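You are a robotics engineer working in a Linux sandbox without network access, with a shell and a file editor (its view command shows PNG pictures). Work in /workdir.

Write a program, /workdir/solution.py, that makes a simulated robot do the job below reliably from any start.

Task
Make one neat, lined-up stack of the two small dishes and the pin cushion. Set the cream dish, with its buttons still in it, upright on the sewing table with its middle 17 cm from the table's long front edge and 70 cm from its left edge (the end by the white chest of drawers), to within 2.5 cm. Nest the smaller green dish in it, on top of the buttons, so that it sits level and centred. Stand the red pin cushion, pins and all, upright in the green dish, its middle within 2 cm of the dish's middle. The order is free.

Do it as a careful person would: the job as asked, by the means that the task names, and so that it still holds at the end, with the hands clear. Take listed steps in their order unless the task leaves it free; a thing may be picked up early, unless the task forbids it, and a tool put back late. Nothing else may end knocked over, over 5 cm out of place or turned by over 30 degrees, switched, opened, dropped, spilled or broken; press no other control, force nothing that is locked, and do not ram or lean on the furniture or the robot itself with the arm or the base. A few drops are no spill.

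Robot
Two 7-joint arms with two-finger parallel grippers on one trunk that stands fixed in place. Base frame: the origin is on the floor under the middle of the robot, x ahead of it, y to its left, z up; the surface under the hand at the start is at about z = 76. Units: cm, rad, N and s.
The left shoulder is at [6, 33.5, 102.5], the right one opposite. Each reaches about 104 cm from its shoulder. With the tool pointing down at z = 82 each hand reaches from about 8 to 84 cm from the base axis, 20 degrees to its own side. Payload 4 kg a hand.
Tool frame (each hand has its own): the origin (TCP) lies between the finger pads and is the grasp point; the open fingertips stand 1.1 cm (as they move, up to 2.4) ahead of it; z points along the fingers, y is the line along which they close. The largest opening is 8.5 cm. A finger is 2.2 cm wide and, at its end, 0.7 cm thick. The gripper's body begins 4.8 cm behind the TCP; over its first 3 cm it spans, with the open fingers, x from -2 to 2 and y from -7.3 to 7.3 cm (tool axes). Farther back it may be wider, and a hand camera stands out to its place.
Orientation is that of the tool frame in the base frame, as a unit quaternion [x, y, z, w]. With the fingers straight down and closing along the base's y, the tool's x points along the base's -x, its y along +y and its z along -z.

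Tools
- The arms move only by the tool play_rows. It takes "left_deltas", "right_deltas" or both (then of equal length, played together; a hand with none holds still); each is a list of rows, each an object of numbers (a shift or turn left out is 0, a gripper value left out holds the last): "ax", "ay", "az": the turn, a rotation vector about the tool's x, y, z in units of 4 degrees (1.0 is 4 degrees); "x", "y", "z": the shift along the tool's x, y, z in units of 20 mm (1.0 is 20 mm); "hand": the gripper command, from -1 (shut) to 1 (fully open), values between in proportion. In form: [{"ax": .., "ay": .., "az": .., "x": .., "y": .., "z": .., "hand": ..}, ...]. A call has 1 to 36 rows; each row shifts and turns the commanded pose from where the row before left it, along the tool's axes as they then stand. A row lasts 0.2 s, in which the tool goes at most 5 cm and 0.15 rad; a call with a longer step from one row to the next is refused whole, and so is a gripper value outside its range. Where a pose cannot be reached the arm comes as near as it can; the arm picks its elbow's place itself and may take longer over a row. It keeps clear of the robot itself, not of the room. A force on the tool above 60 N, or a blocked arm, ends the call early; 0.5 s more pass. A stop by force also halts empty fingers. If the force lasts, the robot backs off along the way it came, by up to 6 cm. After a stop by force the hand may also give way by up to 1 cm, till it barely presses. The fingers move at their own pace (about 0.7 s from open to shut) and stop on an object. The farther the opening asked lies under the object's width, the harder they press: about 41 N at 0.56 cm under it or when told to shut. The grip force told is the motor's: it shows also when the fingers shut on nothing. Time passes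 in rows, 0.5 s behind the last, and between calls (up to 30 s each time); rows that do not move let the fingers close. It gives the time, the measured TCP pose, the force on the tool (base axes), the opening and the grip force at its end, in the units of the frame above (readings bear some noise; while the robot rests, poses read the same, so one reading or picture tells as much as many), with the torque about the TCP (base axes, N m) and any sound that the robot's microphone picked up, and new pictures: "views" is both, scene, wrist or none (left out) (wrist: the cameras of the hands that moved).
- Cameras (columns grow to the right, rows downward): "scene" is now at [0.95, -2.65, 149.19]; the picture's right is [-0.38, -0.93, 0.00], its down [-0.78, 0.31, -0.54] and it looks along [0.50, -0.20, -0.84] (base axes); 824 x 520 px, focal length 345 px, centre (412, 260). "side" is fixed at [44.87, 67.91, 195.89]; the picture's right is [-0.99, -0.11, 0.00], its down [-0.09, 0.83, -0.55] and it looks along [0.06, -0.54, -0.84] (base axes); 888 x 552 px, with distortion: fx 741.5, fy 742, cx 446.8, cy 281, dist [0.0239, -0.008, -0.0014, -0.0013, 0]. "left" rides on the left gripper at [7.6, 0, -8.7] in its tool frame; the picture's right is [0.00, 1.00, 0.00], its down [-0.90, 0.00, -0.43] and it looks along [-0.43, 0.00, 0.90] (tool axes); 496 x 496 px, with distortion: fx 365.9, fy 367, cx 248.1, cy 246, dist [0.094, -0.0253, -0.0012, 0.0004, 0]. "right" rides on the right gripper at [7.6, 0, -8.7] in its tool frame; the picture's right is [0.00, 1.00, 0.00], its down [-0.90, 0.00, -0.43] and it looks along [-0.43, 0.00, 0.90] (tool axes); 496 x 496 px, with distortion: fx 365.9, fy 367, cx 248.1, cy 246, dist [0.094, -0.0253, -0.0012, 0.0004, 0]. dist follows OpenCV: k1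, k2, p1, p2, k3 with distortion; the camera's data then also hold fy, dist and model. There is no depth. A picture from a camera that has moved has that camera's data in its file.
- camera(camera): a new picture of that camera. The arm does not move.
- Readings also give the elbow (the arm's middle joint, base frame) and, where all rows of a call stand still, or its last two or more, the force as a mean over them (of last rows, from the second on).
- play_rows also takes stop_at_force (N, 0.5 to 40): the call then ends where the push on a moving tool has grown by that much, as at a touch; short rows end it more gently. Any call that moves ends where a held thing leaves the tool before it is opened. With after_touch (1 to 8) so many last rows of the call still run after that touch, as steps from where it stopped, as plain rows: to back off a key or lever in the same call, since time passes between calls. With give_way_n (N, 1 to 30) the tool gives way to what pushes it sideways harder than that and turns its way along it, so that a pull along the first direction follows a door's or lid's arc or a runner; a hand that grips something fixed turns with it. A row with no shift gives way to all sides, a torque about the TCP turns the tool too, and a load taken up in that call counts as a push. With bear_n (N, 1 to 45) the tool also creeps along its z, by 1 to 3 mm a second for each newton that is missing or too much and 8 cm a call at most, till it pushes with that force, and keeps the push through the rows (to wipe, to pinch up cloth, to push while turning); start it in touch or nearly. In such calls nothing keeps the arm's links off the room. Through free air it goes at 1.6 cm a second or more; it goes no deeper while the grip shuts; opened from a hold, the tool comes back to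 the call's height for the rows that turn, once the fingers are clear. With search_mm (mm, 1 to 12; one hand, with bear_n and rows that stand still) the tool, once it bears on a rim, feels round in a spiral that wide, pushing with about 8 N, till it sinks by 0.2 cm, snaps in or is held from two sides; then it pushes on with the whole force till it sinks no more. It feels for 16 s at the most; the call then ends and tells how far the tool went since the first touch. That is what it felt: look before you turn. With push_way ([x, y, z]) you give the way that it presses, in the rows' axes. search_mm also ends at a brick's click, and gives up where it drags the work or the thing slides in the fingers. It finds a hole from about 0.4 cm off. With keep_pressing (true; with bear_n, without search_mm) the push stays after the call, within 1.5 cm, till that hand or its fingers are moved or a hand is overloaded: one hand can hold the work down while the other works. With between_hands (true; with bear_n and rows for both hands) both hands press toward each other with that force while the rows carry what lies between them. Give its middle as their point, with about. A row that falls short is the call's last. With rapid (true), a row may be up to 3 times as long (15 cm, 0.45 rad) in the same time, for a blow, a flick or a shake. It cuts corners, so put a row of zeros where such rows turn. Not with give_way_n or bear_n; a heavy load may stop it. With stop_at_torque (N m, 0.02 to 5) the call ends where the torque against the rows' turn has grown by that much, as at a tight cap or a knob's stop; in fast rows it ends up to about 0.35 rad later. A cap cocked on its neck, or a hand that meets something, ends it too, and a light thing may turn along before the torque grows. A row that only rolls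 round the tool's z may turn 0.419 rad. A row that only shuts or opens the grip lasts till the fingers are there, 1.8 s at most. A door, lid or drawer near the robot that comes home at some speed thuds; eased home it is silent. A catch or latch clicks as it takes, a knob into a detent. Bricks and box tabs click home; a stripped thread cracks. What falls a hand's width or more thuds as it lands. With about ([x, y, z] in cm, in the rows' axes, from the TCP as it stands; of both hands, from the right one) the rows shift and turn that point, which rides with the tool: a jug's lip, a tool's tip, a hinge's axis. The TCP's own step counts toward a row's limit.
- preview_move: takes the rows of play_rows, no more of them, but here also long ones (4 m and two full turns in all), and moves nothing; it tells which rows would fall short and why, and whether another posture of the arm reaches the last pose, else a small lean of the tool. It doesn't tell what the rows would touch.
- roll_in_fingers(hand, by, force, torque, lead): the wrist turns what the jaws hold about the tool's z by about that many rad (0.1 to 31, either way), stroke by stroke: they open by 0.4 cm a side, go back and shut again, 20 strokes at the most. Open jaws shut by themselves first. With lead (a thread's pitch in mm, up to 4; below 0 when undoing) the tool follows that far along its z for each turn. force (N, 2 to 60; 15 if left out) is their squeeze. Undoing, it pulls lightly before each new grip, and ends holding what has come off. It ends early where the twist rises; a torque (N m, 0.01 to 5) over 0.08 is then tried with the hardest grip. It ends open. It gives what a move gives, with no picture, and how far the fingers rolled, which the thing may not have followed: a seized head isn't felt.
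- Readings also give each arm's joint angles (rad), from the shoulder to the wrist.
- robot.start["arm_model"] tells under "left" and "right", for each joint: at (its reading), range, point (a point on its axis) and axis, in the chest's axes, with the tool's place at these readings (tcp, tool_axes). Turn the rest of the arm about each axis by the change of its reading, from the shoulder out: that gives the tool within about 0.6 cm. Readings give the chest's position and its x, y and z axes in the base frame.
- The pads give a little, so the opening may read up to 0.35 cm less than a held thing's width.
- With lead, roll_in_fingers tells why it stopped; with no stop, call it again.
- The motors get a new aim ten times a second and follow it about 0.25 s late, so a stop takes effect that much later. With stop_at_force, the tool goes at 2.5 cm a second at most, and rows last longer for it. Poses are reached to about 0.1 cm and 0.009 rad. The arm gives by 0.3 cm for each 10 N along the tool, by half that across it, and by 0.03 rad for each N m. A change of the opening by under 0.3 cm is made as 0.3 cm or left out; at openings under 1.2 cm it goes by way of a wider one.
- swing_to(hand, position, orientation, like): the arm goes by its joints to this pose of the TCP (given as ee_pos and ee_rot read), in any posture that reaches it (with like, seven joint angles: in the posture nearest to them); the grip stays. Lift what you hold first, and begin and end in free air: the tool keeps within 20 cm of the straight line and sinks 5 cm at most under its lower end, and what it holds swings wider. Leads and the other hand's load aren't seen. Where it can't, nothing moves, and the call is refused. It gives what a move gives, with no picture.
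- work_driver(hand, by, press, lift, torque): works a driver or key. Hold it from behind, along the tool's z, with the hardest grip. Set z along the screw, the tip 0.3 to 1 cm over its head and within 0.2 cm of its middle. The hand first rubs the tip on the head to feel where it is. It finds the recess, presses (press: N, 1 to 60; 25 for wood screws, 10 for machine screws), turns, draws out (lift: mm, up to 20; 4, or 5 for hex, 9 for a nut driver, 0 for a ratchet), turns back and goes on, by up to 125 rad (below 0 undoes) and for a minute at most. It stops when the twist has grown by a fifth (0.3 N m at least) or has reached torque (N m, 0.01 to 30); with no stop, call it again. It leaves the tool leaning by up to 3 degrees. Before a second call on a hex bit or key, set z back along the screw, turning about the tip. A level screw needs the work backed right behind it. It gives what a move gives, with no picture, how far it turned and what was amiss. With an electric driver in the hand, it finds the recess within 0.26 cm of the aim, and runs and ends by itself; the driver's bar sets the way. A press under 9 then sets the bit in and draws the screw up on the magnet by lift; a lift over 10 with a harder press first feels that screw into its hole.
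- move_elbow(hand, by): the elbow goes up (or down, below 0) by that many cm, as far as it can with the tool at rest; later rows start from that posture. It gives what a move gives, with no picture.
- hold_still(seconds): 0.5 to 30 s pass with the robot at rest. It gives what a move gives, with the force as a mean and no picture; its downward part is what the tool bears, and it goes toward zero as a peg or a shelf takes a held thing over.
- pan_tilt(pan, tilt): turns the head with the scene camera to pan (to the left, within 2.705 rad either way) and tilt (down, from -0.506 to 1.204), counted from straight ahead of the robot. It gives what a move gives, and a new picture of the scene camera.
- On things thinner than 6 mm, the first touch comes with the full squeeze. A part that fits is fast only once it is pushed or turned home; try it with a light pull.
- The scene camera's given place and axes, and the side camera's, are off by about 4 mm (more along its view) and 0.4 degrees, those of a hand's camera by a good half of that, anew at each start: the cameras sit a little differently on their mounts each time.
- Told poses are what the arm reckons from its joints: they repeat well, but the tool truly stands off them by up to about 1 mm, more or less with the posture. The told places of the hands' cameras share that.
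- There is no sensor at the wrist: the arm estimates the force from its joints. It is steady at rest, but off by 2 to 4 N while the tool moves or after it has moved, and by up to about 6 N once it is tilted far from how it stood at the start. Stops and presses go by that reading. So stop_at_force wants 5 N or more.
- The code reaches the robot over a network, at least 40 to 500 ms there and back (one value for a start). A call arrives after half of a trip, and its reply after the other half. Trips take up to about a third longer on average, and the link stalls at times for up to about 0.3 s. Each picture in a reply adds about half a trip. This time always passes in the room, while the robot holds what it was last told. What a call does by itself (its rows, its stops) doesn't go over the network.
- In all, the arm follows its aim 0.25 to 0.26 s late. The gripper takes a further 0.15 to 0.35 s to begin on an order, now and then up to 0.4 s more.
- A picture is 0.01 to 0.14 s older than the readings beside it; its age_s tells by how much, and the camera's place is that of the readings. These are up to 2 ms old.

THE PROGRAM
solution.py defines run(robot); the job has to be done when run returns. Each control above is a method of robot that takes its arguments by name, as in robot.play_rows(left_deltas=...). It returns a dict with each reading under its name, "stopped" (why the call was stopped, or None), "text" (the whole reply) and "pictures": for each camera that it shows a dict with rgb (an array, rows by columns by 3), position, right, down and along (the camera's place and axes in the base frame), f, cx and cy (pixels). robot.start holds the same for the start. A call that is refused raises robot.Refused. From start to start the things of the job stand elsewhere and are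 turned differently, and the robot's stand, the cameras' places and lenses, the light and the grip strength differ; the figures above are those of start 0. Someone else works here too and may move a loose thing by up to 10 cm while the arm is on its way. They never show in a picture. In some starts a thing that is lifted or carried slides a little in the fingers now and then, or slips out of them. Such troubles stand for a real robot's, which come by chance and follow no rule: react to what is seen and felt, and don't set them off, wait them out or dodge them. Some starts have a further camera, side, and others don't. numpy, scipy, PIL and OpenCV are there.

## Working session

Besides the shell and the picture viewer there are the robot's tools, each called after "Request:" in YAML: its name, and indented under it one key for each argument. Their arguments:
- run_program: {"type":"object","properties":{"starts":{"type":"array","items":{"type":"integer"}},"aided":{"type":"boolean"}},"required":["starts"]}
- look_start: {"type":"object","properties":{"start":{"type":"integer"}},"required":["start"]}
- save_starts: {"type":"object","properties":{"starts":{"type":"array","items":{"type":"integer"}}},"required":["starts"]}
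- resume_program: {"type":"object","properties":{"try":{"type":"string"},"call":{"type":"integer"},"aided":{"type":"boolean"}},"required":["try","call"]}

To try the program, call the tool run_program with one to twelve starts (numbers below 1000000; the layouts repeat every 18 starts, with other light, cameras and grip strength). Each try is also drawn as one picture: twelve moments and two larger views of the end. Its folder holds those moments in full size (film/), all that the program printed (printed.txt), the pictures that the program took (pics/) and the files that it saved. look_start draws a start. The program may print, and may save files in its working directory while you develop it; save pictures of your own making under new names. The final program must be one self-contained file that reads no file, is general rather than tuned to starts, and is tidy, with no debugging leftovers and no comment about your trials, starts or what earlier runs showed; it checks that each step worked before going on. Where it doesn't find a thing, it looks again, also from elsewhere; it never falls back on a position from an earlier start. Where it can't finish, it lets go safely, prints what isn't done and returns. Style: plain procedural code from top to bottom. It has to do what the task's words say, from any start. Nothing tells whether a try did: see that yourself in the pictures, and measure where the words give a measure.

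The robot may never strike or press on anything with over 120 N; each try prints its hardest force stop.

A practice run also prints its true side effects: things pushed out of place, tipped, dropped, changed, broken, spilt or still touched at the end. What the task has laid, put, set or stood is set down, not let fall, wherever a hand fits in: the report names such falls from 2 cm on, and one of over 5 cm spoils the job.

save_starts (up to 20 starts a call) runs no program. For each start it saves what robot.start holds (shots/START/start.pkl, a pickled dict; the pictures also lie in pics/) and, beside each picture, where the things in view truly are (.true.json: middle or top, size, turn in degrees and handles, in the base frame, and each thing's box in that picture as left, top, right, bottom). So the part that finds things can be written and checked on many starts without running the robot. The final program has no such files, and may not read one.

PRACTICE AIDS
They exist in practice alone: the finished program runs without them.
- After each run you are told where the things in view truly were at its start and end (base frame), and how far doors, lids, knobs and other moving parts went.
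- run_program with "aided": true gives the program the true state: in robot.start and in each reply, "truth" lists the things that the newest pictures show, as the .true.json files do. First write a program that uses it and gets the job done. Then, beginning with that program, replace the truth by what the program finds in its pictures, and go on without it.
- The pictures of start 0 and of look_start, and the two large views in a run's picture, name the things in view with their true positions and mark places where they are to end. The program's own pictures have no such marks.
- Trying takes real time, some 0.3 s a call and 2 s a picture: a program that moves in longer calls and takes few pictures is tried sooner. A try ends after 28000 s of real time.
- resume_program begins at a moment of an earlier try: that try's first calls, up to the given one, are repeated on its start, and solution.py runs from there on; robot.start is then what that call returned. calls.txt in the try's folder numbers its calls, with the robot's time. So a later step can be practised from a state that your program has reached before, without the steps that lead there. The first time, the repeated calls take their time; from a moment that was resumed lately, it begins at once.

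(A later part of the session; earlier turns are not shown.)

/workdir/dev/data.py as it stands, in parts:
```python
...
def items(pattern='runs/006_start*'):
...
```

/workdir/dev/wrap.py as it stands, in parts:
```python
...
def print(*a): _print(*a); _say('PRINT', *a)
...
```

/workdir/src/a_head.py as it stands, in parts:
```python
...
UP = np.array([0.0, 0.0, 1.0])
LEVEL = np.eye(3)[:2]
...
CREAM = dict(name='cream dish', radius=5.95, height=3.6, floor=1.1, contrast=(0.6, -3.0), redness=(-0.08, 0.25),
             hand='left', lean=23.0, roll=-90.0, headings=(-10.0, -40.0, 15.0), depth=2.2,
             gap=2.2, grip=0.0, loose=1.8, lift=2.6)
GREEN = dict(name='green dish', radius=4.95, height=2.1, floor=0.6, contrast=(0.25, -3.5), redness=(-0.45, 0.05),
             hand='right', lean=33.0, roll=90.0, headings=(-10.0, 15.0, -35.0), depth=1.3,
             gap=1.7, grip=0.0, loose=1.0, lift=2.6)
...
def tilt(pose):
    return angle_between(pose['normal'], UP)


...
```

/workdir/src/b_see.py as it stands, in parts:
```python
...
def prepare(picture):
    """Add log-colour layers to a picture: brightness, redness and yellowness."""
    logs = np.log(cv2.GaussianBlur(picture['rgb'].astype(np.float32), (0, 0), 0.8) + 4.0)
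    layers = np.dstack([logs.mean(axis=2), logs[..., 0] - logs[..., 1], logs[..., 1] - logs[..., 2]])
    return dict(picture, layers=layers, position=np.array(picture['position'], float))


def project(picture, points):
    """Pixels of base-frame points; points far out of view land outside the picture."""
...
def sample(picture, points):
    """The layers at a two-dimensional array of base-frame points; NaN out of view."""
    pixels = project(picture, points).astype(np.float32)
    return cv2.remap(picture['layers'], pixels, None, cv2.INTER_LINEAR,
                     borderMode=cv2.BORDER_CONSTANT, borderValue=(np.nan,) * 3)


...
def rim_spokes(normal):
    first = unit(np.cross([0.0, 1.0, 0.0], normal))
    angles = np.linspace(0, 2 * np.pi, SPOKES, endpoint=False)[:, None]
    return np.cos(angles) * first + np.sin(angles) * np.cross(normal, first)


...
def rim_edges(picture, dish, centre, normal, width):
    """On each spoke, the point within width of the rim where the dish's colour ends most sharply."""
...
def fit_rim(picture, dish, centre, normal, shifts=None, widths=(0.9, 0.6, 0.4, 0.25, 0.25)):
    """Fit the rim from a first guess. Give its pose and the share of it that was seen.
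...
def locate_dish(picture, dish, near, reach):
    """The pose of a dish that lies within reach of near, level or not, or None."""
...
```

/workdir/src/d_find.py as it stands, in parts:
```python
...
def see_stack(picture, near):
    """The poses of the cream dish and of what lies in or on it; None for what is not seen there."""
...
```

Request:
run_program:
  starts: [42,43,44,45,46,47,48,49,50,51,52,53]

```text
start 42: the program ran to its end; ended at 209 s after 141 calls; force stops 0; side effects: none; picture: runs/027_start42/film.png
truly, at the start (base frame, cm): button dish middle [85.7, 16.6, 77.8], turned -97.0 degrees; sewing table top [43.5, -45.0, 76.0], turned -90.0 degrees; pin dish middle [79.2, -23.7, 77.1], turned 79.0 degrees; pin cushion middle [91.4, -28.5, 78.3], turned -90.0 degrees; fabric offcut middle [64.5, 17.2, 76.1], its own corners [[59.7, 18.2, 76.1], [60.1, 15.8, 76.1], [69.3, 16.3, 76.1], [68.8, 18.8, 76.1]], 100% lying open; fabric offcut middle [64.4, 21.1, 76.1], its own corners [[60.0, 23.3, 76.1], [59.8, 20.8, 76.1], [68.8, 19.0, 76.1], [69.0, 21.5, 76.1]], 100% lying open; jersey swatch middle [64.0, 9.4, 76.0], its own corners [[57.5, 13.5, 76.0], [57.9, 5.0, 76.0], [70.4, 5.3, 76.0], [70.0, 13.8, 76.0]], 100% lying open; tailors chalk middle [75.2, 14.6, 76.3], turned -60.0 degrees; woven swatch middle [64.5, -1.6, 76.1], its own corners [[58.6, 3.3, 76.1], [57.9, -5.1, 76.1], [70.3, -6.5, 76.1], [71.0, 1.9, 76.1]], 100% lying open; needle air button middle [79.6, -39.0, 98.3], slid to -0.0 (shut 0.0, open 0.3); tailors chalk middle [75.3, 8.5, 76.3], turned -90.0 degrees; woven swatch middle [64.0, -13.1, 76.1], its own corners [[57.4, -9.1, 76.1], [58.0, -17.6, 76.1], [70.5, -17.0, 76.1], [69.9, -8.6, 76.1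]], 100% lying open; foot pressure dial middle [85.8, -34.3, 101.8], turned to -0.0 degrees (shut -60.0, open 60.0); red tension dial middle [79.0, -52.2, 102.6], turned to -0.0 degrees (shut -60.0, open 60.0); button middle [83.4, 16.1, 76.9], turned 103.0 degrees; striped fabric middle [71.7, 43.6, 77.3], its own corners [[59.3, 58.1, 77.3], [59.7, 30.7, 77.5], [82.4, 29.9, 77.3], [82.1, 57.3, 77.3]], 100% lying open
truly, at the end (base frame, cm): button dish middle [47.8, -5.1, 77.8], turned -172.0 degrees; sewing table top [43.5, -45.0, 76.0], turned -90.0 degrees; pin dish middle [47.6, -5.2, 78.2], turned 173.0 degrees; pin cushion middle [47.3, -5.5, 80.0], turned 38.0 degrees
truly, parts that move: needle air button slides from 0 (shut) to 3 (open) mm: -0 at the start, -0 to -0 on the way, -0 at the end; foot pressure dial turns from -60 (shut) to 60 (open) degrees: -0 at the start, -0 to -0 on the way, -0 at the end; red tension dial turns from -60 (shut) to 60 (open) degrees: -0 at the start, -0 to -0 on the way, -0 at the end; needle bar slides from 0 (shut) to 25 (open) mm: 0 at the start, 0 to 0 on the way, 0 at the end; green tension dial turns from -60 (shut) to 60 (open) degrees: -0 at the start, -0 to -0 on the way, -0 at the end; feed dog slides from -3 (shut) to 3 (open) mm: 0 at the start, 0 to 0 on the way, 0 at the end; yellow tension dial turns from -60 (shut) to 60 (open) degrees: -0 at the start, -0 to -0 on the way, -0 at the end; presser foot slides from -1 (shut) to 5 (open) mm: -0 at the start, -0 to -0 on the way, -0 at the end
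Done. Off their places: the cream dish 0.8 cm, the green dish 0.1 cm, the pin cushion 0.3 cm.

start 43: the program ran to its end; ended at 257 s after 143 calls; force stops 0; side effects: none; picture: runs/027_start43/film.png
truly, at the start (base frame, cm): button dish middle [74.9, 26.1, 77.8], turned -88.0 degrees; sewing table top [33.5, -35.0, 76.0], turned -90.0 degrees; pin dish middle [69.5, -7.8, 77.1], turned -90.0 degrees; pin cushion middle [81.4, -18.4, 78.3], turned -90.0 degrees; fabric offcut middle [54.5, 27.2, 76.1], its own corners [[49.7, 28.2, 76.1], [50.1, 25.8, 76.1], [59.3, 26.3, 76.1], [58.8, 28.8, 76.1]], 100% lying open; fabric offcut middle [54.4, 31.1, 76.1], its own corners [[50.0, 33.3, 76.1], [49.8, 30.9, 76.1], [58.8, 29.1, 76.1], [59.0, 31.5, 76.1]], 100% lying open; jersey swatch middle [54.0, 19.4, 76.0], its own corners [[47.5, 23.5, 76.0], [47.9, 15.0, 76.0], [60.4, 15.4, 76.0], [60.0, 23.8, 76.0]], 100% lying open; needle air button middle [69.6, -29.0, 98.3], slid to -0.0 (shut 0.0, open 0.3); tailors chalk middle [65.2, 24.6, 76.3], turned -60.0 degrees; tailors chalk middle [65.3, 18.5, 76.3], turned -90.0 degrees; woven swatch middle [54.5, 8.4, 76.1], its own corners [[48.6, 13.3, 76.1], [47.9, 4.9, 76.1], [60.3, 3.5, 76.1], [61.0, 11.9, 76.1]], 100% lying open; foot pressure dial middle [75.8, -24.3, 101.8], turned to -0.0 degrees (shut -60.0, open 60.0); woven swatch middle [54.0, -3.1, 76.1], its own corners [[47.4, 0.9, 76.1], [48.0, -7.6, 76.1], [60.5, -7.0, 76.1], [59.9, 1.4, 76.1]], 100% lying open; button middle [72.7, 25.3, 76.9], turned 112.0 degrees; button middle [73.5, 28.0, 76.9], turned 62.0 degrees; needle bar middle [72.1, -33.8, 92.7], slid to 0.0 (shut 0.0, open 2.5)
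truly, at the end (base frame, cm): button dish middle [37.9, 4.9, 77.8], turned -157.0 degrees; sewing table top [33.5, -35.0, 76.0], turned -90.0 degrees; pin dish middle [37.7, 4.7, 78.2], turned -2.0 degrees; pin cushion middle [37.5, 5.0, 80.0], turned 39.0 degrees; blue tension dial middle [69.1, -50.1, 102.6], turned to -0.0 degrees (shut -60.0, open 60.0); pedal middle [54.2, -65.0, 79.7], turned to -0.0 degrees (shut 0.0, open 12.0); yellow tension dial middle [69.1, -47.5, 102.6], turned to -0.0 degrees (shut -60.0, open 60.0); green tension dial middle [69.1, -44.8, 102.6], turned to -0.0 degrees (shut -60.0, open 60.0); red tension dial middle [69.1, -42.2, 102.6], turned to -0.0 degrees (shut -60.0, open 60.0); foot control middle [54.2, -65.0, 76.9], turned -90.0 degrees; front cover middle [61.7, -48.0, 78.6], turned to 90.0 degrees (shut 0.0, open 90.0)
truly, parts that move: needle air button slides from 0 (shut) to 3 (open) mm: -0 at the start, -0 to -0 on the way, -0 at the end; foot pressure dial turns from -60 (shut) to 60 (open) degrees: -0 at the start, -0 to -0 on the way, -0 at the end; needle bar slides from 0 (shut) to 25 (open) mm: 0 at the start, 0 to 0 on the way, 0 at the end; red tension dial turns from -60 (shut) to 60 (open) degrees: -0 at the start, -0 to -0 on the way, -0 at the end; feed dog slides from -3 (shut) to 3 (open) mm: 0 at the start, 0 to 0 on the way, 0 at the end; green tension dial turns from -60 (shut) to 60 (open) degrees: -0 at the start, -0 to -0 on the way, -0 at the end; presser foot slides from -1 (shut) to 5 (open) mm: -0 at the start, -0 to -0 on the way, -0 at the end; tweezer leg turns from 0 (shut) to 5 (open) degrees: -0 at the start, -0 to -0 on the way, -0 at the end
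Done. Off their places: the cream dish 0.5 cm, the green dish 0.2 cm, the pin cushion 0.4 cm.

start 44: the program ran to its end; ended at 185 s after 120 calls; force stops 0; side effects: none; picture: runs/027_start44/film.png
truly, at the start (base frame, cm): button dish middle [76.0, 24.0, 77.8], turned -90.0 degrees; sewing table top [33.5, -35.0, 76.0], turned -90.0 degrees; pin dish middle [67.9, -11.1, 77.1], turned 69.0 degrees; pin cushion middle [81.4, -18.5, 78.3], turned -90.0 degrees; fabric offcut middle [54.5, 27.2, 76.1], its own corners [[49.7, 28.2, 76.1], [50.1, 25.8, 76.1], [59.3, 26.3, 76.1], [58.8, 28.8, 76.1]], 100% lying open; jersey swatch middle [54.0, 19.4, 76.0], its own corners [[47.5, 23.5, 76.0], [47.9, 15.0, 76.0], [60.4, 15.3, 76.0], [60.0, 23.8, 76.0]], 100% lying open; fabric offcut middle [54.4, 31.1, 76.1], its own corners [[50.0, 33.3, 76.1], [49.8, 30.8, 76.1], [58.8, 29.0, 76.1], [59.0, 31.5, 76.1]], 100% lying open; tailors chalk middle [65.3, 24.6, 76.3], turned -60.0 degrees; foot pressure dial middle [75.8, -24.3, 101.8], turned to -0.0 degrees (shut -60.0, open 60.0); tailors chalk middle [65.3, 18.5, 76.3], turned -90.0 degrees; woven swatch middle [54.5, 8.4, 76.1], its own corners [[48.6, 13.3, 76.1], [47.9, 4.9, 76.1], [60.3, 3.5, 76.1], [61.0, 11.9, 76.1]], 100% lying open; woven swatch middle [54.0, -3.1, 76.1], its own corners [[47.4, 0.9, 76.1], [48.0, -7.6, 76.1], [60.5, -7.0, 76.1], [59.9, 1.4, 76.1]], 100% lying open; red tension dial middle [69.0, -42.2, 102.6], turned to -0.0 degrees (shut -60.0, open 60.0); tweezers middle [63.8, 3.0, 76.4], turned -90.0 degrees; button middle [73.8, 23.3, 76.9], turned 110.0 degrees; pink thread middle [76.7, -34.5, 107.5]
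truly, at the end (base frame, cm): button dish middle [38.1, 5.2, 77.8], turned -169.0 degrees; sewing table top [33.5, -35.0, 76.0], turned -90.0 degrees; pin dish middle [37.8, 5.1, 78.2], turned 165.0 degrees; pin cushion middle [81.4, -18.5, 78.3], turned -90.0 degrees; blue tension dial middle [69.0, -50.1, 102.6], turned to -0.0 degrees (shut -60.0, open 60.0); yellow tension dial middle [69.0, -47.5, 102.6], turned to -0.0 degrees (shut -60.0, open 60.0); pedal middle [54.2, -65.0, 79.7], turned to -0.0 degrees (shut 0.0, open 12.0); green tension dial middle [69.0, -44.9, 102.6], turned to -0.0 degrees (shut -60.0, open 60.0); red tension dial middle [69.0, -42.2, 102.6], turned to -0.0 degrees (shut -60.0, open 60.0); foot control middle [54.2, -65.0, 76.9], turned -90.0 degrees; front cover middle [61.7, -48.0, 78.6], turned to 90.0 degrees (shut 0.0, open 90.0)
truly, parts that move: foot pressure dial turns from -60 (shut) to 60 (open) degrees: -0 at the start, -0 to -0 on the way, -0 at the end; red tension dial turns from -60 (shut) to 60 (open) degrees: -0 at the start, -0 to -0 on the way, -0 at the end; green tension dial turns from -60 (shut) to 60 (open) degrees: -0 at the start, -0 to -0 on the way, -0 at the end; presser foot slides from -1 (shut) to 5 (open) mm: -0 at the start, -0 to -0 on the way, -0 at the end; tweezer leg turns from 0 (shut) to 5 (open) degrees: -0 at the start, -0 to -0 on the way, -0 at the end; yellow tension dial turns from -60 (shut) to 60 (open) degrees: -0 at the start, -0 to -0 on the way, -0 at the end; blue tension dial turns from -60 (shut) to 60 (open) degrees: -0 at the start, -0 to -0 on the way, -0 at the end; pedal turns from 0 (shut) to 12 (open) degrees: -0 at the start, -0 to -0 on the way, -0 at the end
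The cream dish has slid in the fingers; putting it down to take it anew.
Stopping: the green dish is out of reach.
Not done: nest the green dish, stand the pin cushion.

start 45: the program ran to its end; ended at 250 s after 142 calls; force stops 0; side effects: none; picture: runs/027_start45/film.png
truly, at the start (base frame, cm): button dish middle [81.0, 19.0, 77.8], turned -90.0 degrees; sewing table top [38.5, -40.0, 76.0], turned -90.0 degrees; pin dish middle [72.9, -16.8, 77.1], turned 137.0 degrees; pin cushion middle [86.4, -23.5, 78.3], turned -90.0 degrees; needle air button middle [74.6, -34.0, 98.3], slid to -0.0 (shut 0.0, open 0.3); fabric offcut middle [59.5, 22.2, 76.1], its own corners [[54.7, 23.2, 76.1], [55.1, 20.8, 76.1], [64.3, 21.3, 76.1], [63.8, 23.8, 76.1]], 100% lying open; fabric offcut middle [59.4, 26.1, 76.1], its own corners [[55.0, 28.3, 76.1], [54.8, 25.8, 76.1], [63.8, 24.0, 76.1], [64.0, 26.5, 76.1]], 100% lying open; jersey swatch middle [59.0, 14.4, 76.0], its own corners [[52.5, 18.5, 76.0], [52.9, 10.0, 76.0], [65.4, 10.3, 76.0], [65.0, 18.8, 76.0]], 100% lying open; red tension dial middle [74.0, -47.2, 102.6], turned to -0.0 degrees (shut -60.0, open 60.0); foot pressure dial middle [80.8, -29.3, 101.8], turned to -0.0 degrees (shut -60.0, open 60.0); woven swatch middle [59.0, -8.1, 76.1], its own corners [[52.4, -4.1, 76.1], [53.0, -12.6, 76.1], [65.5, -12.0, 76.1], [64.9, -3.6, 76.1]], 100% lying open; tailors chalk middle [70.3, 19.6, 76.3], turned -60.0 degrees; feed dog middle [77.0, -38.5, 86.9], slid to 0.0 (shut -0.3, open 0.3); green tension dial middle [74.0, -49.9, 102.6], turned to -0.0 degrees (shut -60.0, open 60.0); woven swatch middle [59.5, 3.4, 76.1], its own corners [[53.6, 8.3, 76.1], [52.9, -0.1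, 76.1], [65.3, -1.5, 76.1], [66.0, 6.9, 76.1]], 100% lying open; tailors chalk middle [70.3, 13.5, 76.3], turned -90.0 degrees
truly, at the end (base frame, cm): button dish middle [43.1, -0.1, 77.8], turned -165.0 degrees; sewing table top [38.5, -40.0, 76.0], turned -90.0 degrees; pin dish middle [43.2, 0.0, 78.2], turned -131.0 degrees; pin cushion middle [43.4, 0.4, 80.0], turned 35.0 degrees
truly, parts that move: needle air button slides from 0 (shut) to 3 (open) mm: -0 at the start, -0 to -0 on the way, -0 at the end; red tension dial turns from -60 (shut) to 60 (open) degrees: -0 at the start, -0 to -0 on the way, -0 at the end; foot pressure dial turns from -60 (shut) to 60 (open) degrees: -0 at the start, -0 to -0 on the way, -0 at the end; feed dog slides from -3 (shut) to 3 (open) mm: 0 at the start, 0 to 0 on the way, 0 at the end; green tension dial turns from -60 (shut) to 60 (open) degrees: -0 at the start, -0 to -0 on the way, -0 at the end; presser foot slides from -1 (shut) to 5 (open) mm: -0 at the start, -0 to -0 on the way, -0 at the end; yellow tension dial turns from -60 (shut) to 60 (open) degrees: -0 at the start, -0 to -0 on the way, -0 at the end; blue tension dial turns from -60 (shut) to 60 (open) degrees: -0 at the start, -0 to -0 on the way, -0 at the end
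Done. Off their places: the cream dish 0.2 cm, the green dish 0.2 cm, the pin cushion 0.8 cm.

start 46: the program ran to its end; ended at 217 s after 142 calls; force stops 0; side effects: none; picture: runs/027_start46/film.png
truly, at the start (base frame, cm): button dish middle [81.0, 14.0, 77.8], turned -90.0 degrees; sewing table top [38.5, -45.0, 76.0], turned -90.0 degrees; pin dish middle [75.8, -20.0, 77.1], turned 3.0 degrees; pin cushion middle [86.4, -28.5, 78.3], turned -90.0 degrees; woven swatch middle [59.0, -13.1, 76.1], its own corners [[52.4, -9.1, 76.1], [53.0, -17.6, 76.1], [65.5, -17.0, 76.1], [64.9, -8.6, 76.1]], 100% lying open; foot pressure dial middle [80.8, -34.3, 101.8], turned to -0.0 degrees (shut -60.0, open 60.0); woven swatch middle [59.5, -1.6, 76.1], its own corners [[53.6, 3.3, 76.1], [52.9, -5.1, 76.1], [65.3, -6.5, 76.1], [66.0, 1.9, 76.1]], 100% lying open; tweezer leg middle [68.2, -6.2, 76.4], turned to -0.0 degrees (shut 0.0, open 5.0); tweezers middle [68.8, -7.0, 76.4], turned -90.0 degrees; fabric offcut middle [59.5, 17.2, 76.1], its own corners [[54.7, 18.2, 76.1], [55.1, 15.8, 76.1], [64.3, 16.3, 76.1], [63.8, 18.8, 76.1]], 100% lying open; red tension dial middle [74.0, -52.2, 102.6], turned to -0.0 degrees (shut -60.0, open 60.0); fabric offcut middle [59.4, 21.1, 76.1], its own corners [[55.0, 23.3, 76.1], [54.8, 20.8, 76.1], [63.8, 19.0, 76.1], [64.0, 21.5, 76.1]], 100% lying open; jersey swatch middle [59.0, 9.4, 76.0], its own corners [[52.5, 13.5, 76.0], [52.9, 5.0, 76.0], [65.4, 5.3, 76.0], [65.0, 13.8, 76.0]], 100% lying open; lint brush middle [72.1, -3.2, 76.5], turned -85.0 degrees; pink thread middle [81.7, -44.5, 107.5]; glass-head pin middle [83.5, -26.2, 79.8], turned -103.0 degrees
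truly, at the end (base frame, cm): button dish middle [42.8, -5.3, 77.8], turned -166.0 degrees; sewing table top [38.5, -45.0, 76.0], turned -90.0 degrees; pin dish middle [42.8, -5.5, 78.2], turned 98.0 degrees; pin cushion middle [42.8, -5.5, 80.0], turned 39.0 degrees
truly, parts that move: foot pressure dial turns from -60 (shut) to 60 (open) degrees: -0 at the start, -0 to -0 on the way, -0 at the end; tweezer leg turns from 0 (shut) to 5 (open) degrees: -0 at the start, -0 to -0 on the way, -0 at the end; red tension dial turns from -60 (shut) to 60 (open) degrees: -0 at the start, -0 to -0 on the way, -0 at the end; green tension dial turns from -60 (shut) to 60 (open) degrees: -0 at the start, -0 to -0 on the way, -0 at the end; needle air button slides from 0 (shut) to 3 (open) mm: -0 at the start, -0 to -0 on the way, -0 at the end
Done. Off their places: the cream dish 0.7 cm, the green dish 0.2 cm, the pin cushion 0.3 cm.

start 47: the program ran to its end; ended at 314 s after 195 calls; force stops 0; side effects: none; picture: runs/027_start47/film.png
truly, at the start (base frame, cm): button dish middle [81.0, 19.0, 77.8], turned -90.0 degrees; sewing table top [38.5, -40.0, 76.0], turned -90.0 degrees; pin dish middle [74.3, -17.8, 77.1], turned -110.0 degrees; pin cushion middle [86.4, -23.4, 78.3], turned -90.0 degrees; fabric offcut middle [59.5, 22.2, 76.1], its own corners [[54.7, 23.2, 76.1], [55.1, 20.8, 76.1], [64.3, 21.3, 76.1], [63.8, 23.8, 76.1]], 100% lying open; fabric offcut middle [59.4, 26.1, 76.1], its own corners [[55.0, 28.3, 76.1], [54.8, 25.9, 76.1], [63.8, 24.1, 76.1], [64.0, 26.5, 76.1]], 100% lying open; jersey swatch middle [59.0, 14.4, 76.0], its own corners [[52.5, 18.5, 76.0], [52.9, 10.0, 76.0], [65.4, 10.4, 76.0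], [65.0, 18.8, 76.0]], 100% lying open; tailors chalk middle [70.2, 19.6, 76.3], turned -60.0 degrees; woven swatch middle [59.5, 3.4, 76.1], its own corners [[53.6, 8.3, 76.1], [52.9, -0.1, 76.1], [65.3, -1.5, 76.1], [66.0, 6.9, 76.1]], 100% lying open; tailors chalk middle [70.3, 13.5, 76.3], turned -90.0 degrees; tweezers middle [68.8, -2.0, 76.4], turned -90.0 degrees; button middle [78.8, 18.3, 76.9], turned 110.0 degrees; tweezer leg middle [68.2, -1.2, 76.4], turned to -0.0 degrees (shut 0.0, open 5.0); lint brush middle [72.1, 1.9, 76.5], turned -85.0 degrees; button middle [79.6, 20.9, 76.9], turned 60.0 degrees; needle air button middle [74.6, -34.0, 98.3], slid to -0.0 (shut 0.0, open 0.3)
truly, at the end (base frame, cm): button dish middle [42.9, 0.3, 77.8], turned -164.0 degrees; sewing table top [38.5, -40.0, 76.0], turned -90.0 degrees; pin dish middle [42.9, 0.0, 78.1], turned -13.0 degrees; pin cushion middle [43.0, 0.6, 80.0], turned 37.0 degrees
truly, parts that move: tweezer leg turns from 0 (shut) to 5 (open) degrees: -0 at the start, -0 to -0 on the way, -0 at the end; needle air button slides from 0 (shut) to 3 (open) mm: -0 at the start, -0 to -0 on the way, -0 at the end; foot pressure dial turns from -60 (shut) to 60 (open) degrees: -0 at the start, -0 to -0 on the way, -0 at the end; red tension dial turns from -60 (shut) to 60 (open) degrees: -0 at the start, -0 to -0 on the way, -0 at the end; needle bar slides from 0 (shut) to 25 (open) mm: 0 at the start, 0 to 0 on the way, 0 at the end; green tension dial turns from -60 (shut) to 60 (open) degrees: -0 at the start, -0 to -0 on the way, -0 at the end; feed dog slides from -3 (shut) to 3 (open) mm: 0 at the start, 0 to 0 on the way, 0 at the end; presser foot slides from -1 (shut) to 5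 (open) mm: -0 at the start, -0 to -0 on the way, -0 at the end
The cream dish has slid in the fingers; putting it down to take it anew.
The cream dish is not where it was, or the way to it is not free.
Done. Off their places: the cream dish 0.3 cm, the green dish 0.2 cm, the pin cushion 0.7 cm.

start 48: the program ran to its end; ended at 223 s after 145 calls; force stops 0; side effects: none; picture: runs/027_start48/film.png
truly, at the start (base frame, cm): button dish middle [81.0, 14.0, 77.8], turned -90.0 degrees; sewing table top [38.5, -45.0, 76.0], turned -90.0 degrees; pin dish middle [72.8, -20.3, 77.1], turned -84.0 degrees; pin cushion middle [86.4, -28.5, 78.3], turned -90.0 degrees; needle air button middle [74.6, -39.0, 98.3], slid to -0.0 (shut 0.0, open 0.3); woven swatch middle [59.0, -13.1, 76.1], its own corners [[52.4, -9.1, 76.1], [53.0, -17.6, 76.1], [65.5, -17.0, 76.1], [64.9, -8.6, 76.1]], 100% lying open; foot pressure dial middle [80.8, -34.3, 101.8], turned to -0.0 degrees (shut -60.0, open 60.0); feed dog middle [77.0, -43.5, 86.9], slid to 0.0 (shut -0.3, open 0.3); presser foot middle [78.8, -43.6, 88.7], slid to -0.0 (shut -0.1, open 0.5); red tension dial middle [74.0, -52.2, 102.6], turned to -0.0 degrees (shut -60.0, open 60.0); pink thread middle [81.7, -44.5, 107.5]; tweezer leg middle [68.2, -6.2, 76.4], turned to -0.0 degrees (shut 0.0, open 5.0); woven swatch middle [59.5, -1.6, 76.1], its own corners [[53.6, 3.3, 76.1], [52.9, -5.1, 76.1], [65.3, -6.5, 76.1], [66.0, 1.9, 76.1]], 100% lying open; green tension dial middle [74.0, -54.9, 102.6], turned to -0.0 degrees (shut -60.0, open 60.0); tweezers middle [68.8, -7.0, 76.4], turned -90.0 degrees; glass-head pin middle [83.5, -26.2, 79.8], turned -103.0 degrees
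truly, at the end (base frame, cm): button dish middle [43.3, -5.1, 77.8], turned -170.0 degrees; sewing table top [38.5, -45.0, 76.0], turned -90.0 degrees; pin dish middle [43.4, -5.0, 78.2], turned 18.0 degrees; pin cushion middle [43.7, -4.9, 80.0], turned 41.0 degrees
truly, parts that move: needle air button slides from 0 (shut) to 3 (open) mm: -0 at the start, -0 to -0 on the way, -0 at the end; foot pressure dial turns from -60 (shut) to 60 (open) degrees: -0 at the start, -0 to -0 on the way, -0 at the end; feed dog slides from -3 (shut) to 3 (open) mm: 0 at the start, 0 to 0 on the way, 0 at the end; presser foot slides from -1 (shut) to 5 (open) mm: -0 at the start, -0 to -0 on the way, -0 at the end; red tension dial turns from -60 (shut) to 60 (open) degrees: -0 at the start, -0 to -0 on the way, -0 at the end; tweezer leg turns from 0 (shut) to 5 (open) degrees: -0 at the start, -0 to -0 on the way, -0 at the end; green tension dial turns from -60 (shut) to 60 (open) degrees: -0 at the start, -0 to -0 on the way, -0 at the end
Done. Off their places: the cream dish 0.3 cm, the green dish 0.1 cm, the pin cushion 0.7 cm.

start 49: the program ran to its end; ended at 216 s after 142 calls; force stops 0; side effects: none; picture: runs/027_start49/film.png
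truly, at the start (base frame, cm): button dish middle [81.0, 24.0, 77.8], turned -90.0 degrees; sewing table top [38.5, -35.0, 76.0], turned -90.0 degrees; pin dish middle [72.6, -11.3, 77.1], turned 1.0 degrees; pin cushion middle [86.4, -18.5, 78.3], turned -90.0 degrees; needle air button middle [74.6, -29.0, 98.3], slid to -0.0 (shut 0.0, open 0.3); foot pressure dial middle [80.8, -24.3, 101.8], turned to -0.0 degrees (shut -60.0, open 60.0); red tension dial middle [74.0, -42.2, 102.6], turned to -0.0 degrees (shut -60.0, open 60.0); woven swatch middle [59.0, -3.1, 76.1], its own corners [[52.4, 0.9, 76.1], [53.0, -7.6, 76.1], [65.5, -7.0, 76.1], [64.9, 1.4, 76.1]], 100% lying open; green tension dial middle [74.0, -44.9, 102.6], turned to -0.0 degrees (shut -60.0, open 60.0); needle bar middle [77.1, -33.8, 92.7], slid to 0.0 (shut 0.0, open 2.5); pink thread middle [81.7, -34.5, 107.5]; yellow tension dial middle [74.0, -47.5, 102.6], turned to -0.0 degrees (shut -60.0, open 60.0); feed dog middle [77.0, -33.5, 86.9], slid to 0.0 (shut -0.3, open 0.3)
truly, at the end (base frame, cm): button dish middle [43.6, 4.7, 77.8], turned -167.0 degrees; sewing table top [38.5, -35.0, 76.0], turned -90.0 degrees; pin dish middle [43.7, 4.4, 78.2], turned 92.0 degrees; pin cushion middle [43.7, 5.2, 80.0], turned 36.0 degrees; pedal middle [59.2, -65.0, 79.7], turned to -0.0 degrees (shut 0.0, open 12.0)
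truly, parts that move: needle air button slides from 0 (shut) to 3 (open) mm: -0 at the start, -0 to -0 on the way, -0 at the end; foot pressure dial turns from -60 (shut) to 60 (open) degrees: -0 at the start, -0 to -0 on the way, -0 at the end; red tension dial turns from -60 (shut) to 60 (open) degrees: -0 at the start, -0 to -0 on the way, -0 at the end; green tension dial turns from -60 (shut) to 60 (open) degrees: -0 at the start, -0 to -0 on the way, -0 at the end; needle bar slides from 0 (shut) to 25 (open) mm: 0 at the start, 0 to 0 on the way, 0 at the end; yellow tension dial turns from -60 (shut) to 60 (open) degrees: -0 at the start, -0 to -0 on the way, -0 at the end; feed dog slides from -3 (shut) to 3 (open) mm: 0 at the start, 0 to 0 on the way, 0 at the end; pedal turns from 0 (shut) to 12 (open) degrees: -0 at the start, -0 to -0 on the way, -0 at the end
Done. Off their places: the cream dish 0.6 cm, the green dish 0.3 cm, the pin cushion 0.9 cm.

start 50: the program ran to its end; ended at 261 s after 166 calls; force stops 0; side effects: none; picture: runs/027_start50/film.png
truly, at the start (base frame, cm): button dish middle [76.0, 14.0, 77.8], turned -90.0 degrees; sewing table top [33.5, -45.0, 76.0], turned -90.0 degrees; pin dish middle [70.7, -20.5, 77.1], turned 94.0 degrees; pin cushion middle [81.4, -28.5, 78.3], turned -90.0 degrees; fabric offcut middle [54.5, 17.2, 76.1], its own corners [[49.7, 18.2, 76.1], [50.1, 15.8, 76.1], [59.3, 16.3, 76.1], [58.8, 18.8, 76.1]], 100% lying open; fabric offcut middle [54.4, 21.1, 76.1], its own corners [[50.0, 23.3, 76.1], [49.8, 20.8, 76.1], [58.8, 19.0, 76.1], [59.0, 21.5, 76.1]], 100% lying open; jersey swatch middle [54.0, 9.4, 76.0], its own corners [[47.5, 13.5, 76.0], [47.9, 5.0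, 76.0], [60.4, 5.3, 76.0], [60.0, 13.8, 76.0]], 100% lying open; tailors chalk middle [65.2, 14.6, 76.3], turned -60.0 degrees; foot pressure dial middle [75.8, -34.3, 101.8], turned to -0.0 degrees (shut -60.0, open 60.0); tailors chalk middle [65.3, 8.5, 76.3], turned -90.0 degrees; woven swatch middle [54.0, -13.1, 76.1], its own corners [[47.4, -9.1, 76.1], [48.0, -17.6, 76.1], [60.5, -17.0, 76.1], [59.9, -8.6, 76.1]], 100% lying open; needle bar middle [72.1, -43.8, 92.7], slid to 0.0 (shut 0.0, open 2.5); woven swatch middle [54.5, -1.6, 76.1], its own corners [[48.6, 3.3, 76.1], [47.9, -5.1, 76.1], [60.3, -6.5, 76.1], [61.0, 1.9, 76.1]], 100% lying open; red tension dial middle [69.0, -52.2, 102.6], turned to -0.0 degrees (shut -60.0, open 60.0); feed dog middle [72.0, -43.5, 86.9], slid to 0.0 (shut -0.3, open 0.3); button middle [73.8, 13.3, 76.9], turned 110.0 degrees
truly, at the end (base frame, cm): button dish middle [38.0, -5.5, 77.8], turned -173.0 degrees; sewing table top [33.5, -45.0, 76.0], turned -90.0 degrees; pin dish middle [37.8, -5.5, 78.2], turned -168.0 degrees; pin cushion middle [37.5, -5.3, 80.0], turned 42.0 degrees; red tension dial middle [69.0, -52.2, 102.6], turned to -0.0 degrees (shut -60.0, open 60.0); green tension dial middle [69.0, -54.9, 102.6], turned to -0.0 degrees (shut -60.0, open 60.0); yellow tension dial middle [69.0, -57.5, 102.6], turned to -0.0 degrees (shut -60.0, open 60.0); blue tension dial middle [69.0, -60.1, 102.6], turned to -0.0 degrees (shut -60.0, open 60.0); needle air button middle [69.6, -39.0, 98.3], slid to -0.0 (shut 0.0, open 0.3)
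truly, parts that move: foot pressure dial turns from -60 (shut) to 60 (open) degrees: -0 at the start, -0 to -0 on the way, -0 at the end; needle bar slides from 0 (shut) to 25 (open) mm: 0 at the start, 0 to 0 on the way, 0 at the end; red tension dial turns from -60 (shut) to 60 (open) degrees: -0 at the start, -0 to -0 on the way, -0 at the end; feed dog slides from -3 (shut) to 3 (open) mm: 0 at the start, 0 to 0 on the way, 0 at the end; presser foot slides from -1 (shut) to 5 (open) mm: -0 at the start, -0 to -0 on the way, -0 at the end; green tension dial turns from -60 (shut) to 60 (open) degrees: -0 at the start, -0 to -0 on the way, -0 at the end; yellow tension dial turns from -60 (shut) to 60 (open) degrees: -0 at the start, -0 to -0 on the way, -0 at the end; tweezer leg turns from 0 (shut) to 5 (open) degrees: -0 at the start, -0 to -0 on the way, -0 at the end
The cream dish has slid in the fingers; putting it down to take it anew.
Done. Off their places: the cream dish 0.2 cm, the green dish 0.2 cm, the pin cushion 0.2 cm.

start 51: the program ran to its end; ended at 213 s after 142 calls; force stops 0; side effects: none; picture: runs/027_start51/film.png
truly, at the start (base frame, cm): button dish middle [86.0, 19.0, 77.8], turned -90.0 degrees; sewing table top [43.5, -40.0, 76.0], turned -90.0 degrees; pin dish middle [78.8, -20.0, 77.1], turned 61.0 degrees; pin cushion middle [91.4, -23.5, 78.3], turned -90.0 degrees; needle air button middle [79.6, -34.0, 98.3], slid to -0.0 (shut 0.0, open 0.3); woven swatch middle [64.0, -8.1, 76.1], its own corners [[57.4, -4.1, 76.1], [58.0, -12.6, 76.1], [70.5, -12.0, 76.1], [69.9, -3.6, 76.1]], 100% lying open; foot pressure dial middle [85.8, -29.3, 101.8], turned to -0.0 degrees (shut -60.0, open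 60.0); red tension dial middle [79.0, -47.2, 102.6], turned to -0.0 degrees (shut -60.0, open 60.0); feed dog middle [82.0, -38.5, 86.9], slid to 0.0 (shut -0.3, open 0.3); woven swatch middle [64.5, 3.4, 76.1], its own corners [[58.6, 8.3, 76.1], [57.9, -0.1, 76.1], [70.3, -1.5, 76.1], [71.0, 6.9, 76.1]], 100% lying open; presser foot middle [83.8, -38.6, 88.7], slid to -0.0 (shut -0.1, open 0.5); green tension dial middle [79.0, -49.9, 102.6], turned to -0.0 degrees (shut -60.0, open 60.0); tweezer leg middle [73.2, -1.2, 76.4], turned to -0.0 degrees (shut 0.0, open 5.0); pink thread middle [86.7, -39.5, 107.5]; yellow tension dial middle [79.0, -52.5, 102.6], turned to -0.0 degrees (shut -60.0, open 60.0); tweezers middle [73.8, -2.0, 76.4], turned -90.0 degrees
truly, at the end (base frame, cm): button dish middle [48.1, 0.1, 77.8], turned -167.0 degrees; sewing table top [43.5, -40.0, 76.0], turned -90.0 degrees; pin dish middle [48.2, 0.0, 78.2], turned 152.0 degrees; pin cushion middle [48.4, 1.0, 80.0], turned 35.0 degrees
truly, parts that move: needle air button slides from 0 (shut) to 3 (open) mm: -0 at the start, -0 to -0 on the way, -0 at the end; foot pressure dial turns from -60 (shut) to 60 (open) degrees: -0 at the start, -0 to -0 on the way, -0 at the end; red tension dial turns from -60 (shut) to 60 (open) degrees: -0 at the start, -0 to -0 on the way, -0 at the end; feed dog slides from -3 (shut) to 3 (open) mm: 0 at the start, 0 to 0 on the way, 0 at the end; presser foot slides from -1 (shut) to 5 (open) mm: -0 at the start, -0 to -0 on the way, -0 at the end; green tension dial turns from -60 (shut) to 60 (open) degrees: -0 at the start, -0 to -0 on the way, -0 at the end; tweezer leg turns from 0 (shut) to 5 (open) degrees: -0 at the start, -0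 to -0 on the way, -0 at the end; yellow tension dial turns from -60 (shut) to 60 (open) degrees: -0 at the start, -0 to -0 on the way, -0 at the end
Done. Off their places: the cream dish 0.3 cm, the green dish 0.2 cm, the pin cushion 1.1 cm.

start 52: the program ran to its end; ended at 274 s after 140 calls; force stops 0; side effects: none; picture: runs/027_start52/film.png
truly, at the start (base frame, cm): button dish middle [81.0, 19.0, 77.8], turned -90.0 degrees; sewing table top [38.5, -40.0, 76.0], turned -90.0 degrees; pin dish middle [73.5, -17.6, 77.1], turned 127.0 degrees; pin cushion middle [86.4, -23.5, 78.3], turned -90.0 degrees; red tension dial middle [74.0, -47.2, 102.6], turned to -0.0 degrees (shut -60.0, open 60.0); foot pressure dial middle [80.8, -29.3, 101.8], turned to -0.0 degrees (shut -60.0, open 60.0); green tension dial middle [74.0, -49.9, 102.6], turned to -0.0 degrees (shut -60.0, open 60.0); needle bar middle [77.1, -38.8, 92.7], slid to 0.0 (shut 0.0, open 2.5); pink thread middle [81.7, -39.5, 107.5]; yellow tension dial middle [74.0, -52.5, 102.6], turned to -0.0 degrees (shut -60.0, open 60.0); feed dog middle [77.0, -38.5, 86.9], slid to 0.0 (shut -0.3, open 0.3); blue tension dial middle [74.0, -55.1, 102.6], turned to -0.0 degrees (shut -60.0, open 60.0); presser foot middle [78.8, -38.6, 88.7], slid to -0.0 (shut -0.1, open 0.5); woven swatch middle [59.0, -8.1, 76.1], its own corners [[52.4, -4.1, 76.1], [53.0, -12.6, 76.1], [65.5, -12.0, 76.1], [64.9, -3.6, 76.1]], 100% lying open; serger middle [84.5, -50.2, 100.5], turned -90.0 degrees; front cover middle [66.7, -53.0, 78.6], turned to 90.0 degrees (shut 0.0, open 90.0)
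truly, at the end (base frame, cm): button dish middle [42.7, -0.3, 77.8], turned -163.0 degrees; sewing table top [38.5, -40.0, 76.0], turned -90.0 degrees; pin dish middle [42.7, -0.3, 78.2], turned -139.0 degrees; pin cushion middle [42.9, 0.0, 80.0], turned 34.0 degrees
truly, parts that move: red tension dial turns from -60 (shut) to 60 (open) degrees: -0 at the start, -0 to -0 on the way, -0 at the end; foot pressure dial turns from -60 (shut) to 60 (open) degrees: -0 at the start, -0 to -0 on the way, -0 at the end; green tension dial turns from -60 (shut) to 60 (open) degrees: -0 at the start, -0 to -0 on the way, -0 at the end; needle bar slides from 0 (shut) to 25 (open) mm: 0 at the start, 0 to 0 on the way, 0 at the end; yellow tension dial turns from -60 (shut) to 60 (open) degrees: -0 at the start, -0 to -0 on the way, -0 at the end; feed dog slides from -3 (shut) to 3 (open) mm: 0 at the start, 0 to 0 on the way, 0 at the end; blue tension dial turns from -60 (shut) to 60 (open) degrees: -0 at the start, -0 to -0 on the way, -0 at the end; presser foot slides from -1 (shut) to 5 (open) mm: -0 at the start, -0 to -0 on the way, -0 at the end
Done. Off their places: the cream dish 0.5 cm, the green dish 0.1 cm, the pin cushion 0.5 cm.

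start 53: the program ran to its end; ended at 249 s after 145 calls; force stops 0; side effects: none; picture: runs/027_start53/film.png
truly, at the start (base frame, cm): button dish middle [86.0, 19.0, 77.8], turned -90.0 degrees; sewing table top [43.5, -40.0, 76.0], turned -90.0 degrees; pin dish middle [78.3, -18.4, 77.1], turned 31.0 degrees; pin cushion middle [91.4, -23.5, 78.3], turned -90.0 degrees; jersey swatch middle [64.0, 14.4, 76.0], its own corners [[57.5, 18.5, 76.0], [57.9, 10.0, 76.0], [70.4, 10.3, 76.0], [70.0, 18.8, 76.0]], 100% lying open; fabric offcut middle [64.5, 22.2, 76.1], its own corners [[59.7, 23.2, 76.1], [60.1, 20.8, 76.1], [69.3, 21.3, 76.1], [68.8, 23.8, 76.1]], 100% lying open; fabric offcut middle [64.4, 26.1, 76.1], its own corners [[60.0, 28.3, 76.1], [59.8, 25.8, 76.1], [68.8, 24.0, 76.1], [69.0, 26.5, 76.1]], 100% lying open; woven swatch middle [64.5, 3.4, 76.1], its own corners [[58.6, 8.3, 76.1], [57.9, -0.1, 76.1], [70.3, -1.5, 76.1], [71.0, 6.9, 76.1]], 100% lying open; tailors chalk middle [75.3, 13.5, 76.3], turned -90.0 degrees; woven swatch middle [64.0, -8.1, 76.1], its own corners [[57.4, -4.1, 76.1], [58.0, -12.6, 76.1], [70.5, -12.0, 76.1], [69.9, -3.6, 76.1]], 100% lying open; tailors chalk middle [75.3, 19.6, 76.3], turned -60.0 degrees; needle air button middle [79.6, -34.0, 98.3], slid to -0.0 (shut 0.0, open 0.3); tweezers middle [73.8, -2.0, 76.4], turned -90.0 degrees; tweezer leg middle [73.2, -1.2, 76.4], turned to -0.0 degrees (shut 0.0, open 5.0)
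truly, at the end (base frame, cm): button dish middle [48.6, -0.4, 77.8], turned -168.0 degrees; sewing table top [43.5, -40.0, 76.0], turned -90.0 degrees; pin dish middle [48.5, -0.4, 78.2], turned 128.0 degrees; pin cushion middle [48.6, 0.1, 80.0], turned 35.0 degrees
truly, parts that move: needle air button slides from 0 (shut) to 3 (open) mm: -0 at the start, -0 to -0 on the way, -0 at the end; tweezer leg turns from 0 (shut) to 5 (open) degrees: -0 at the start, -0 to -0 on the way, -0 at the end; foot pressure dial turns from -60 (shut) to 60 (open) degrees: -0 at the start, -0 to -0 on the way, -0 at the end
Done. Off their places: the cream dish 0.3 cm, the green dish 0.0 cm, the pin cushion 0.6 cm.
```

```bash
cd /workdir; cp solution.py dev/solution_027.py; ls runs/027_start44/pics | grep png | tail -14 | tr '\n' ' '; tail -24 runs/027_start44/calls.txt | tr '\n' ';'; f=$(ls runs/027_start44/pics/*_right.json | tail -1); cat $f
```

```text
104_right.png 107_right.png 109_right.png 111_right.png 113_right.png 116_right.png 117_scene.png 120_right.png 122_right.png 124_right.png 134_right.png 137_scene.png 138_scene.png 140_right.png 97 134.6 s camera;98 134.8 s camera;99 136.1 s play_rows;100 137.4 s play_rows;101 137.5 s camera;102 139.0 s play_rows;103 139.0 s camera;104 140.5 s play_rows;105 140.5 s camera;106 142.4 s play_rows;107 143.7 s play_rows;108 145.9 s play_rows;109 147.0 s play_rows;110 148.7 s play_rows;111 159.0 s swing_to;112 162.7 s play_rows;113 162.7 s camera;114 168.2 s swing_to;115 168.3 s camera;116 168.5 s camera;117 175.7 s play_rows;118 175.7 s camera;119 176.8 s play_rows;120 185.4 s swing_to;{"position": [18.66, 16.22, 103.03], "right": [0.8279, -0.141, 0.5428], "down": [-0.3827, -0.8496, 0.363], "along": [0.4099, -0.5083, -0.7574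], "f": 365.9, "cx": 248.1, "cy": 246.0, "fy": 367.0, "dist": [0.094, -0.0253, -0.0012, 0.0004, 0], "model": "radial", "age_s": 0.034}
```

View /workdir/runs/027_start44/film.png

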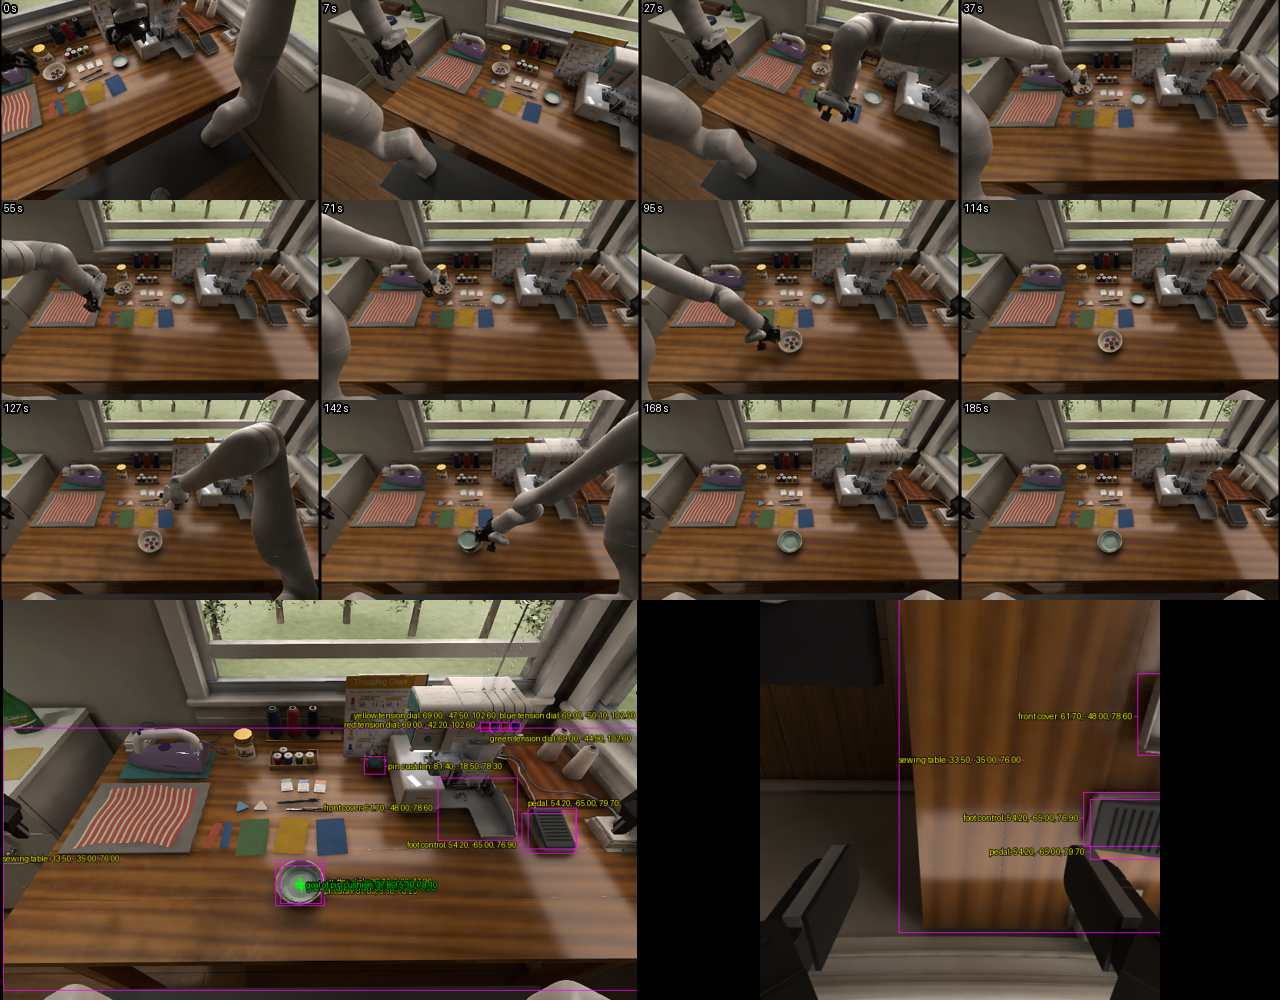

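```bash
cd /workdir; cat > dev/pic.py <<'E'
import glob,json
for _f in sorted(glob.glob('/workdir/src/*.py')): exec(open(_f).read())
np.set_printoptions(precision=2,suppress=True)
def load(f):
    d=json.load(open(f[:-4]+'.json')); d={k:(np.array(v) if isinstance(v,list) else v) for k,v in d.items()}
    d['rgb']=cv2.imread(f)[...,::-1].copy(); return prepare(d)
def show(p): return p and '%s t%.1f %s'%(p['centre'],tilt(p),' '.join('%s %.2f'%(k,p[k]) for k in('share','score') if k in p))
E
cat > dev/t44.py <<'E'
exec(open('/workdir/dev/pic.py').read())
p=load('runs/027_start44/pics/134_right.png'); near=np.array([38,5,79.6])
print([show(x) for x in see_stack(p,near)])
cream=locate_dish(p,CREAM,near,12.)
seat = cream['centre'] + (CREAM['floor'] + GREEN['height'] - CREAM['height']) * cream['normal']
g=fit_rim(p, GREEN, seat, cream['normal'], LEVEL, widths=(0.6, 0.35, 0.25)); print(show(g))
print(show(fit_rim(p, GREEN, g['centre'], cream['normal'], widths=(0.35, 0.25, 0.25))))
print(show(locate_dish(p, GREEN, seat + UP, 6.0)))
im=cv2.resize(p['rgb'][146:346,148:348,::-1],(600,600),interpolation=cv2.INTER_CUBIC); im2=im.copy()
for pt in project(p,rim_edges(p,GREEN,np.array([37.8,5.1,seat[2]]),UP,.35)): cv2.circle(im2,tuple(((pt-[148,146]+.5)*3).astype(int).tolist()),2,(0,0,255),-1)
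cv2.imwrite('v/s44.png',np.hstack([im,im2]))
L=sample(p,(np.array([37.8,5.1,seat[2]])+rim_spokes(UP)[::12,None]*np.arange(4.0,6.3,.2)[None,:,None]))
for k in range(3): print(L[...,k])
E
python dev/t44.py
```

```text
['[37.88  5.33 79.78] t0.6 share 1.00', None, None]
[37.6   5.22 79.38] t0.6 share 0.76
[37.81  5.25 79.05] t1.2 share 1.00
None
[[4.2  4.25 4.31 4.36 4.   3.89 4.05 4.19 4.3  4.41 4.63 4.94]
 [4.44 4.5  4.59 4.82 4.72 3.99 3.82 4.13 4.41 4.62 4.85 4.94]
 [4.96 4.9  4.8  4.82 4.84 4.59 4.09 4.22 4.79 5.   4.72 4.05]
 [5.11 5.09 4.98 4.85 4.84 4.46 4.42 4.88 4.53 3.6  2.57 2.82]
 [4.58 4.6  4.65 4.66 4.49 4.5  4.82 5.01 5.06 4.21 3.86 3.94]
 [4.3  4.33 4.39 4.5  4.19 4.1  4.31 4.46 4.64 4.9  4.71 4.44]]
[[-0.15 -0.14 -0.13 -0.08 -0.02  0.05  0.06  0.07  0.08  0.09  0.1   0.11]
 [-0.09 -0.09 -0.08 -0.03 -0.02  0.03  0.1   0.11  0.11  0.1   0.1   0.12]
 [-0.04 -0.07 -0.12 -0.12 -0.11 -0.08  0.02  0.12  0.11  0.1   0.13  0.23]
 [-0.   -0.   -0.04 -0.11 -0.11 -0.07  0.08  0.11  0.14  0.24  0.55  0.51]
 [-0.13 -0.12 -0.13 -0.11 -0.08  0.06  0.1   0.09  0.1   0.27  0.4   0.41]
 [-0.13 -0.13 -0.13 -0.08 -0.01  0.07  0.07  0.09  0.1   0.12  0.22  0.35]]
[[0.18 0.18 0.18 0.17 0.21 0.23 0.22 0.21 0.22 0.22 0.2  0.15]
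 [0.17 0.17 0.15 0.12 0.13 0.19 0.21 0.2  0.2  0.19 0.18 0.18]
 [0.14 0.14 0.16 0.16 0.16 0.18 0.21 0.21 0.18 0.18 0.2  0.29]
 [0.11 0.11 0.14 0.17 0.17 0.19 0.21 0.18 0.21 0.35 0.86 0.8 ]
 [0.17 0.17 0.18 0.18 0.19 0.21 0.2  0.17 0.13 0.34 0.58 0.55]
 [0.18 0.18 0.18 0.17 0.2  0.22 0.22 0.23 0.22 0.2  0.29 0.4 ]]
```

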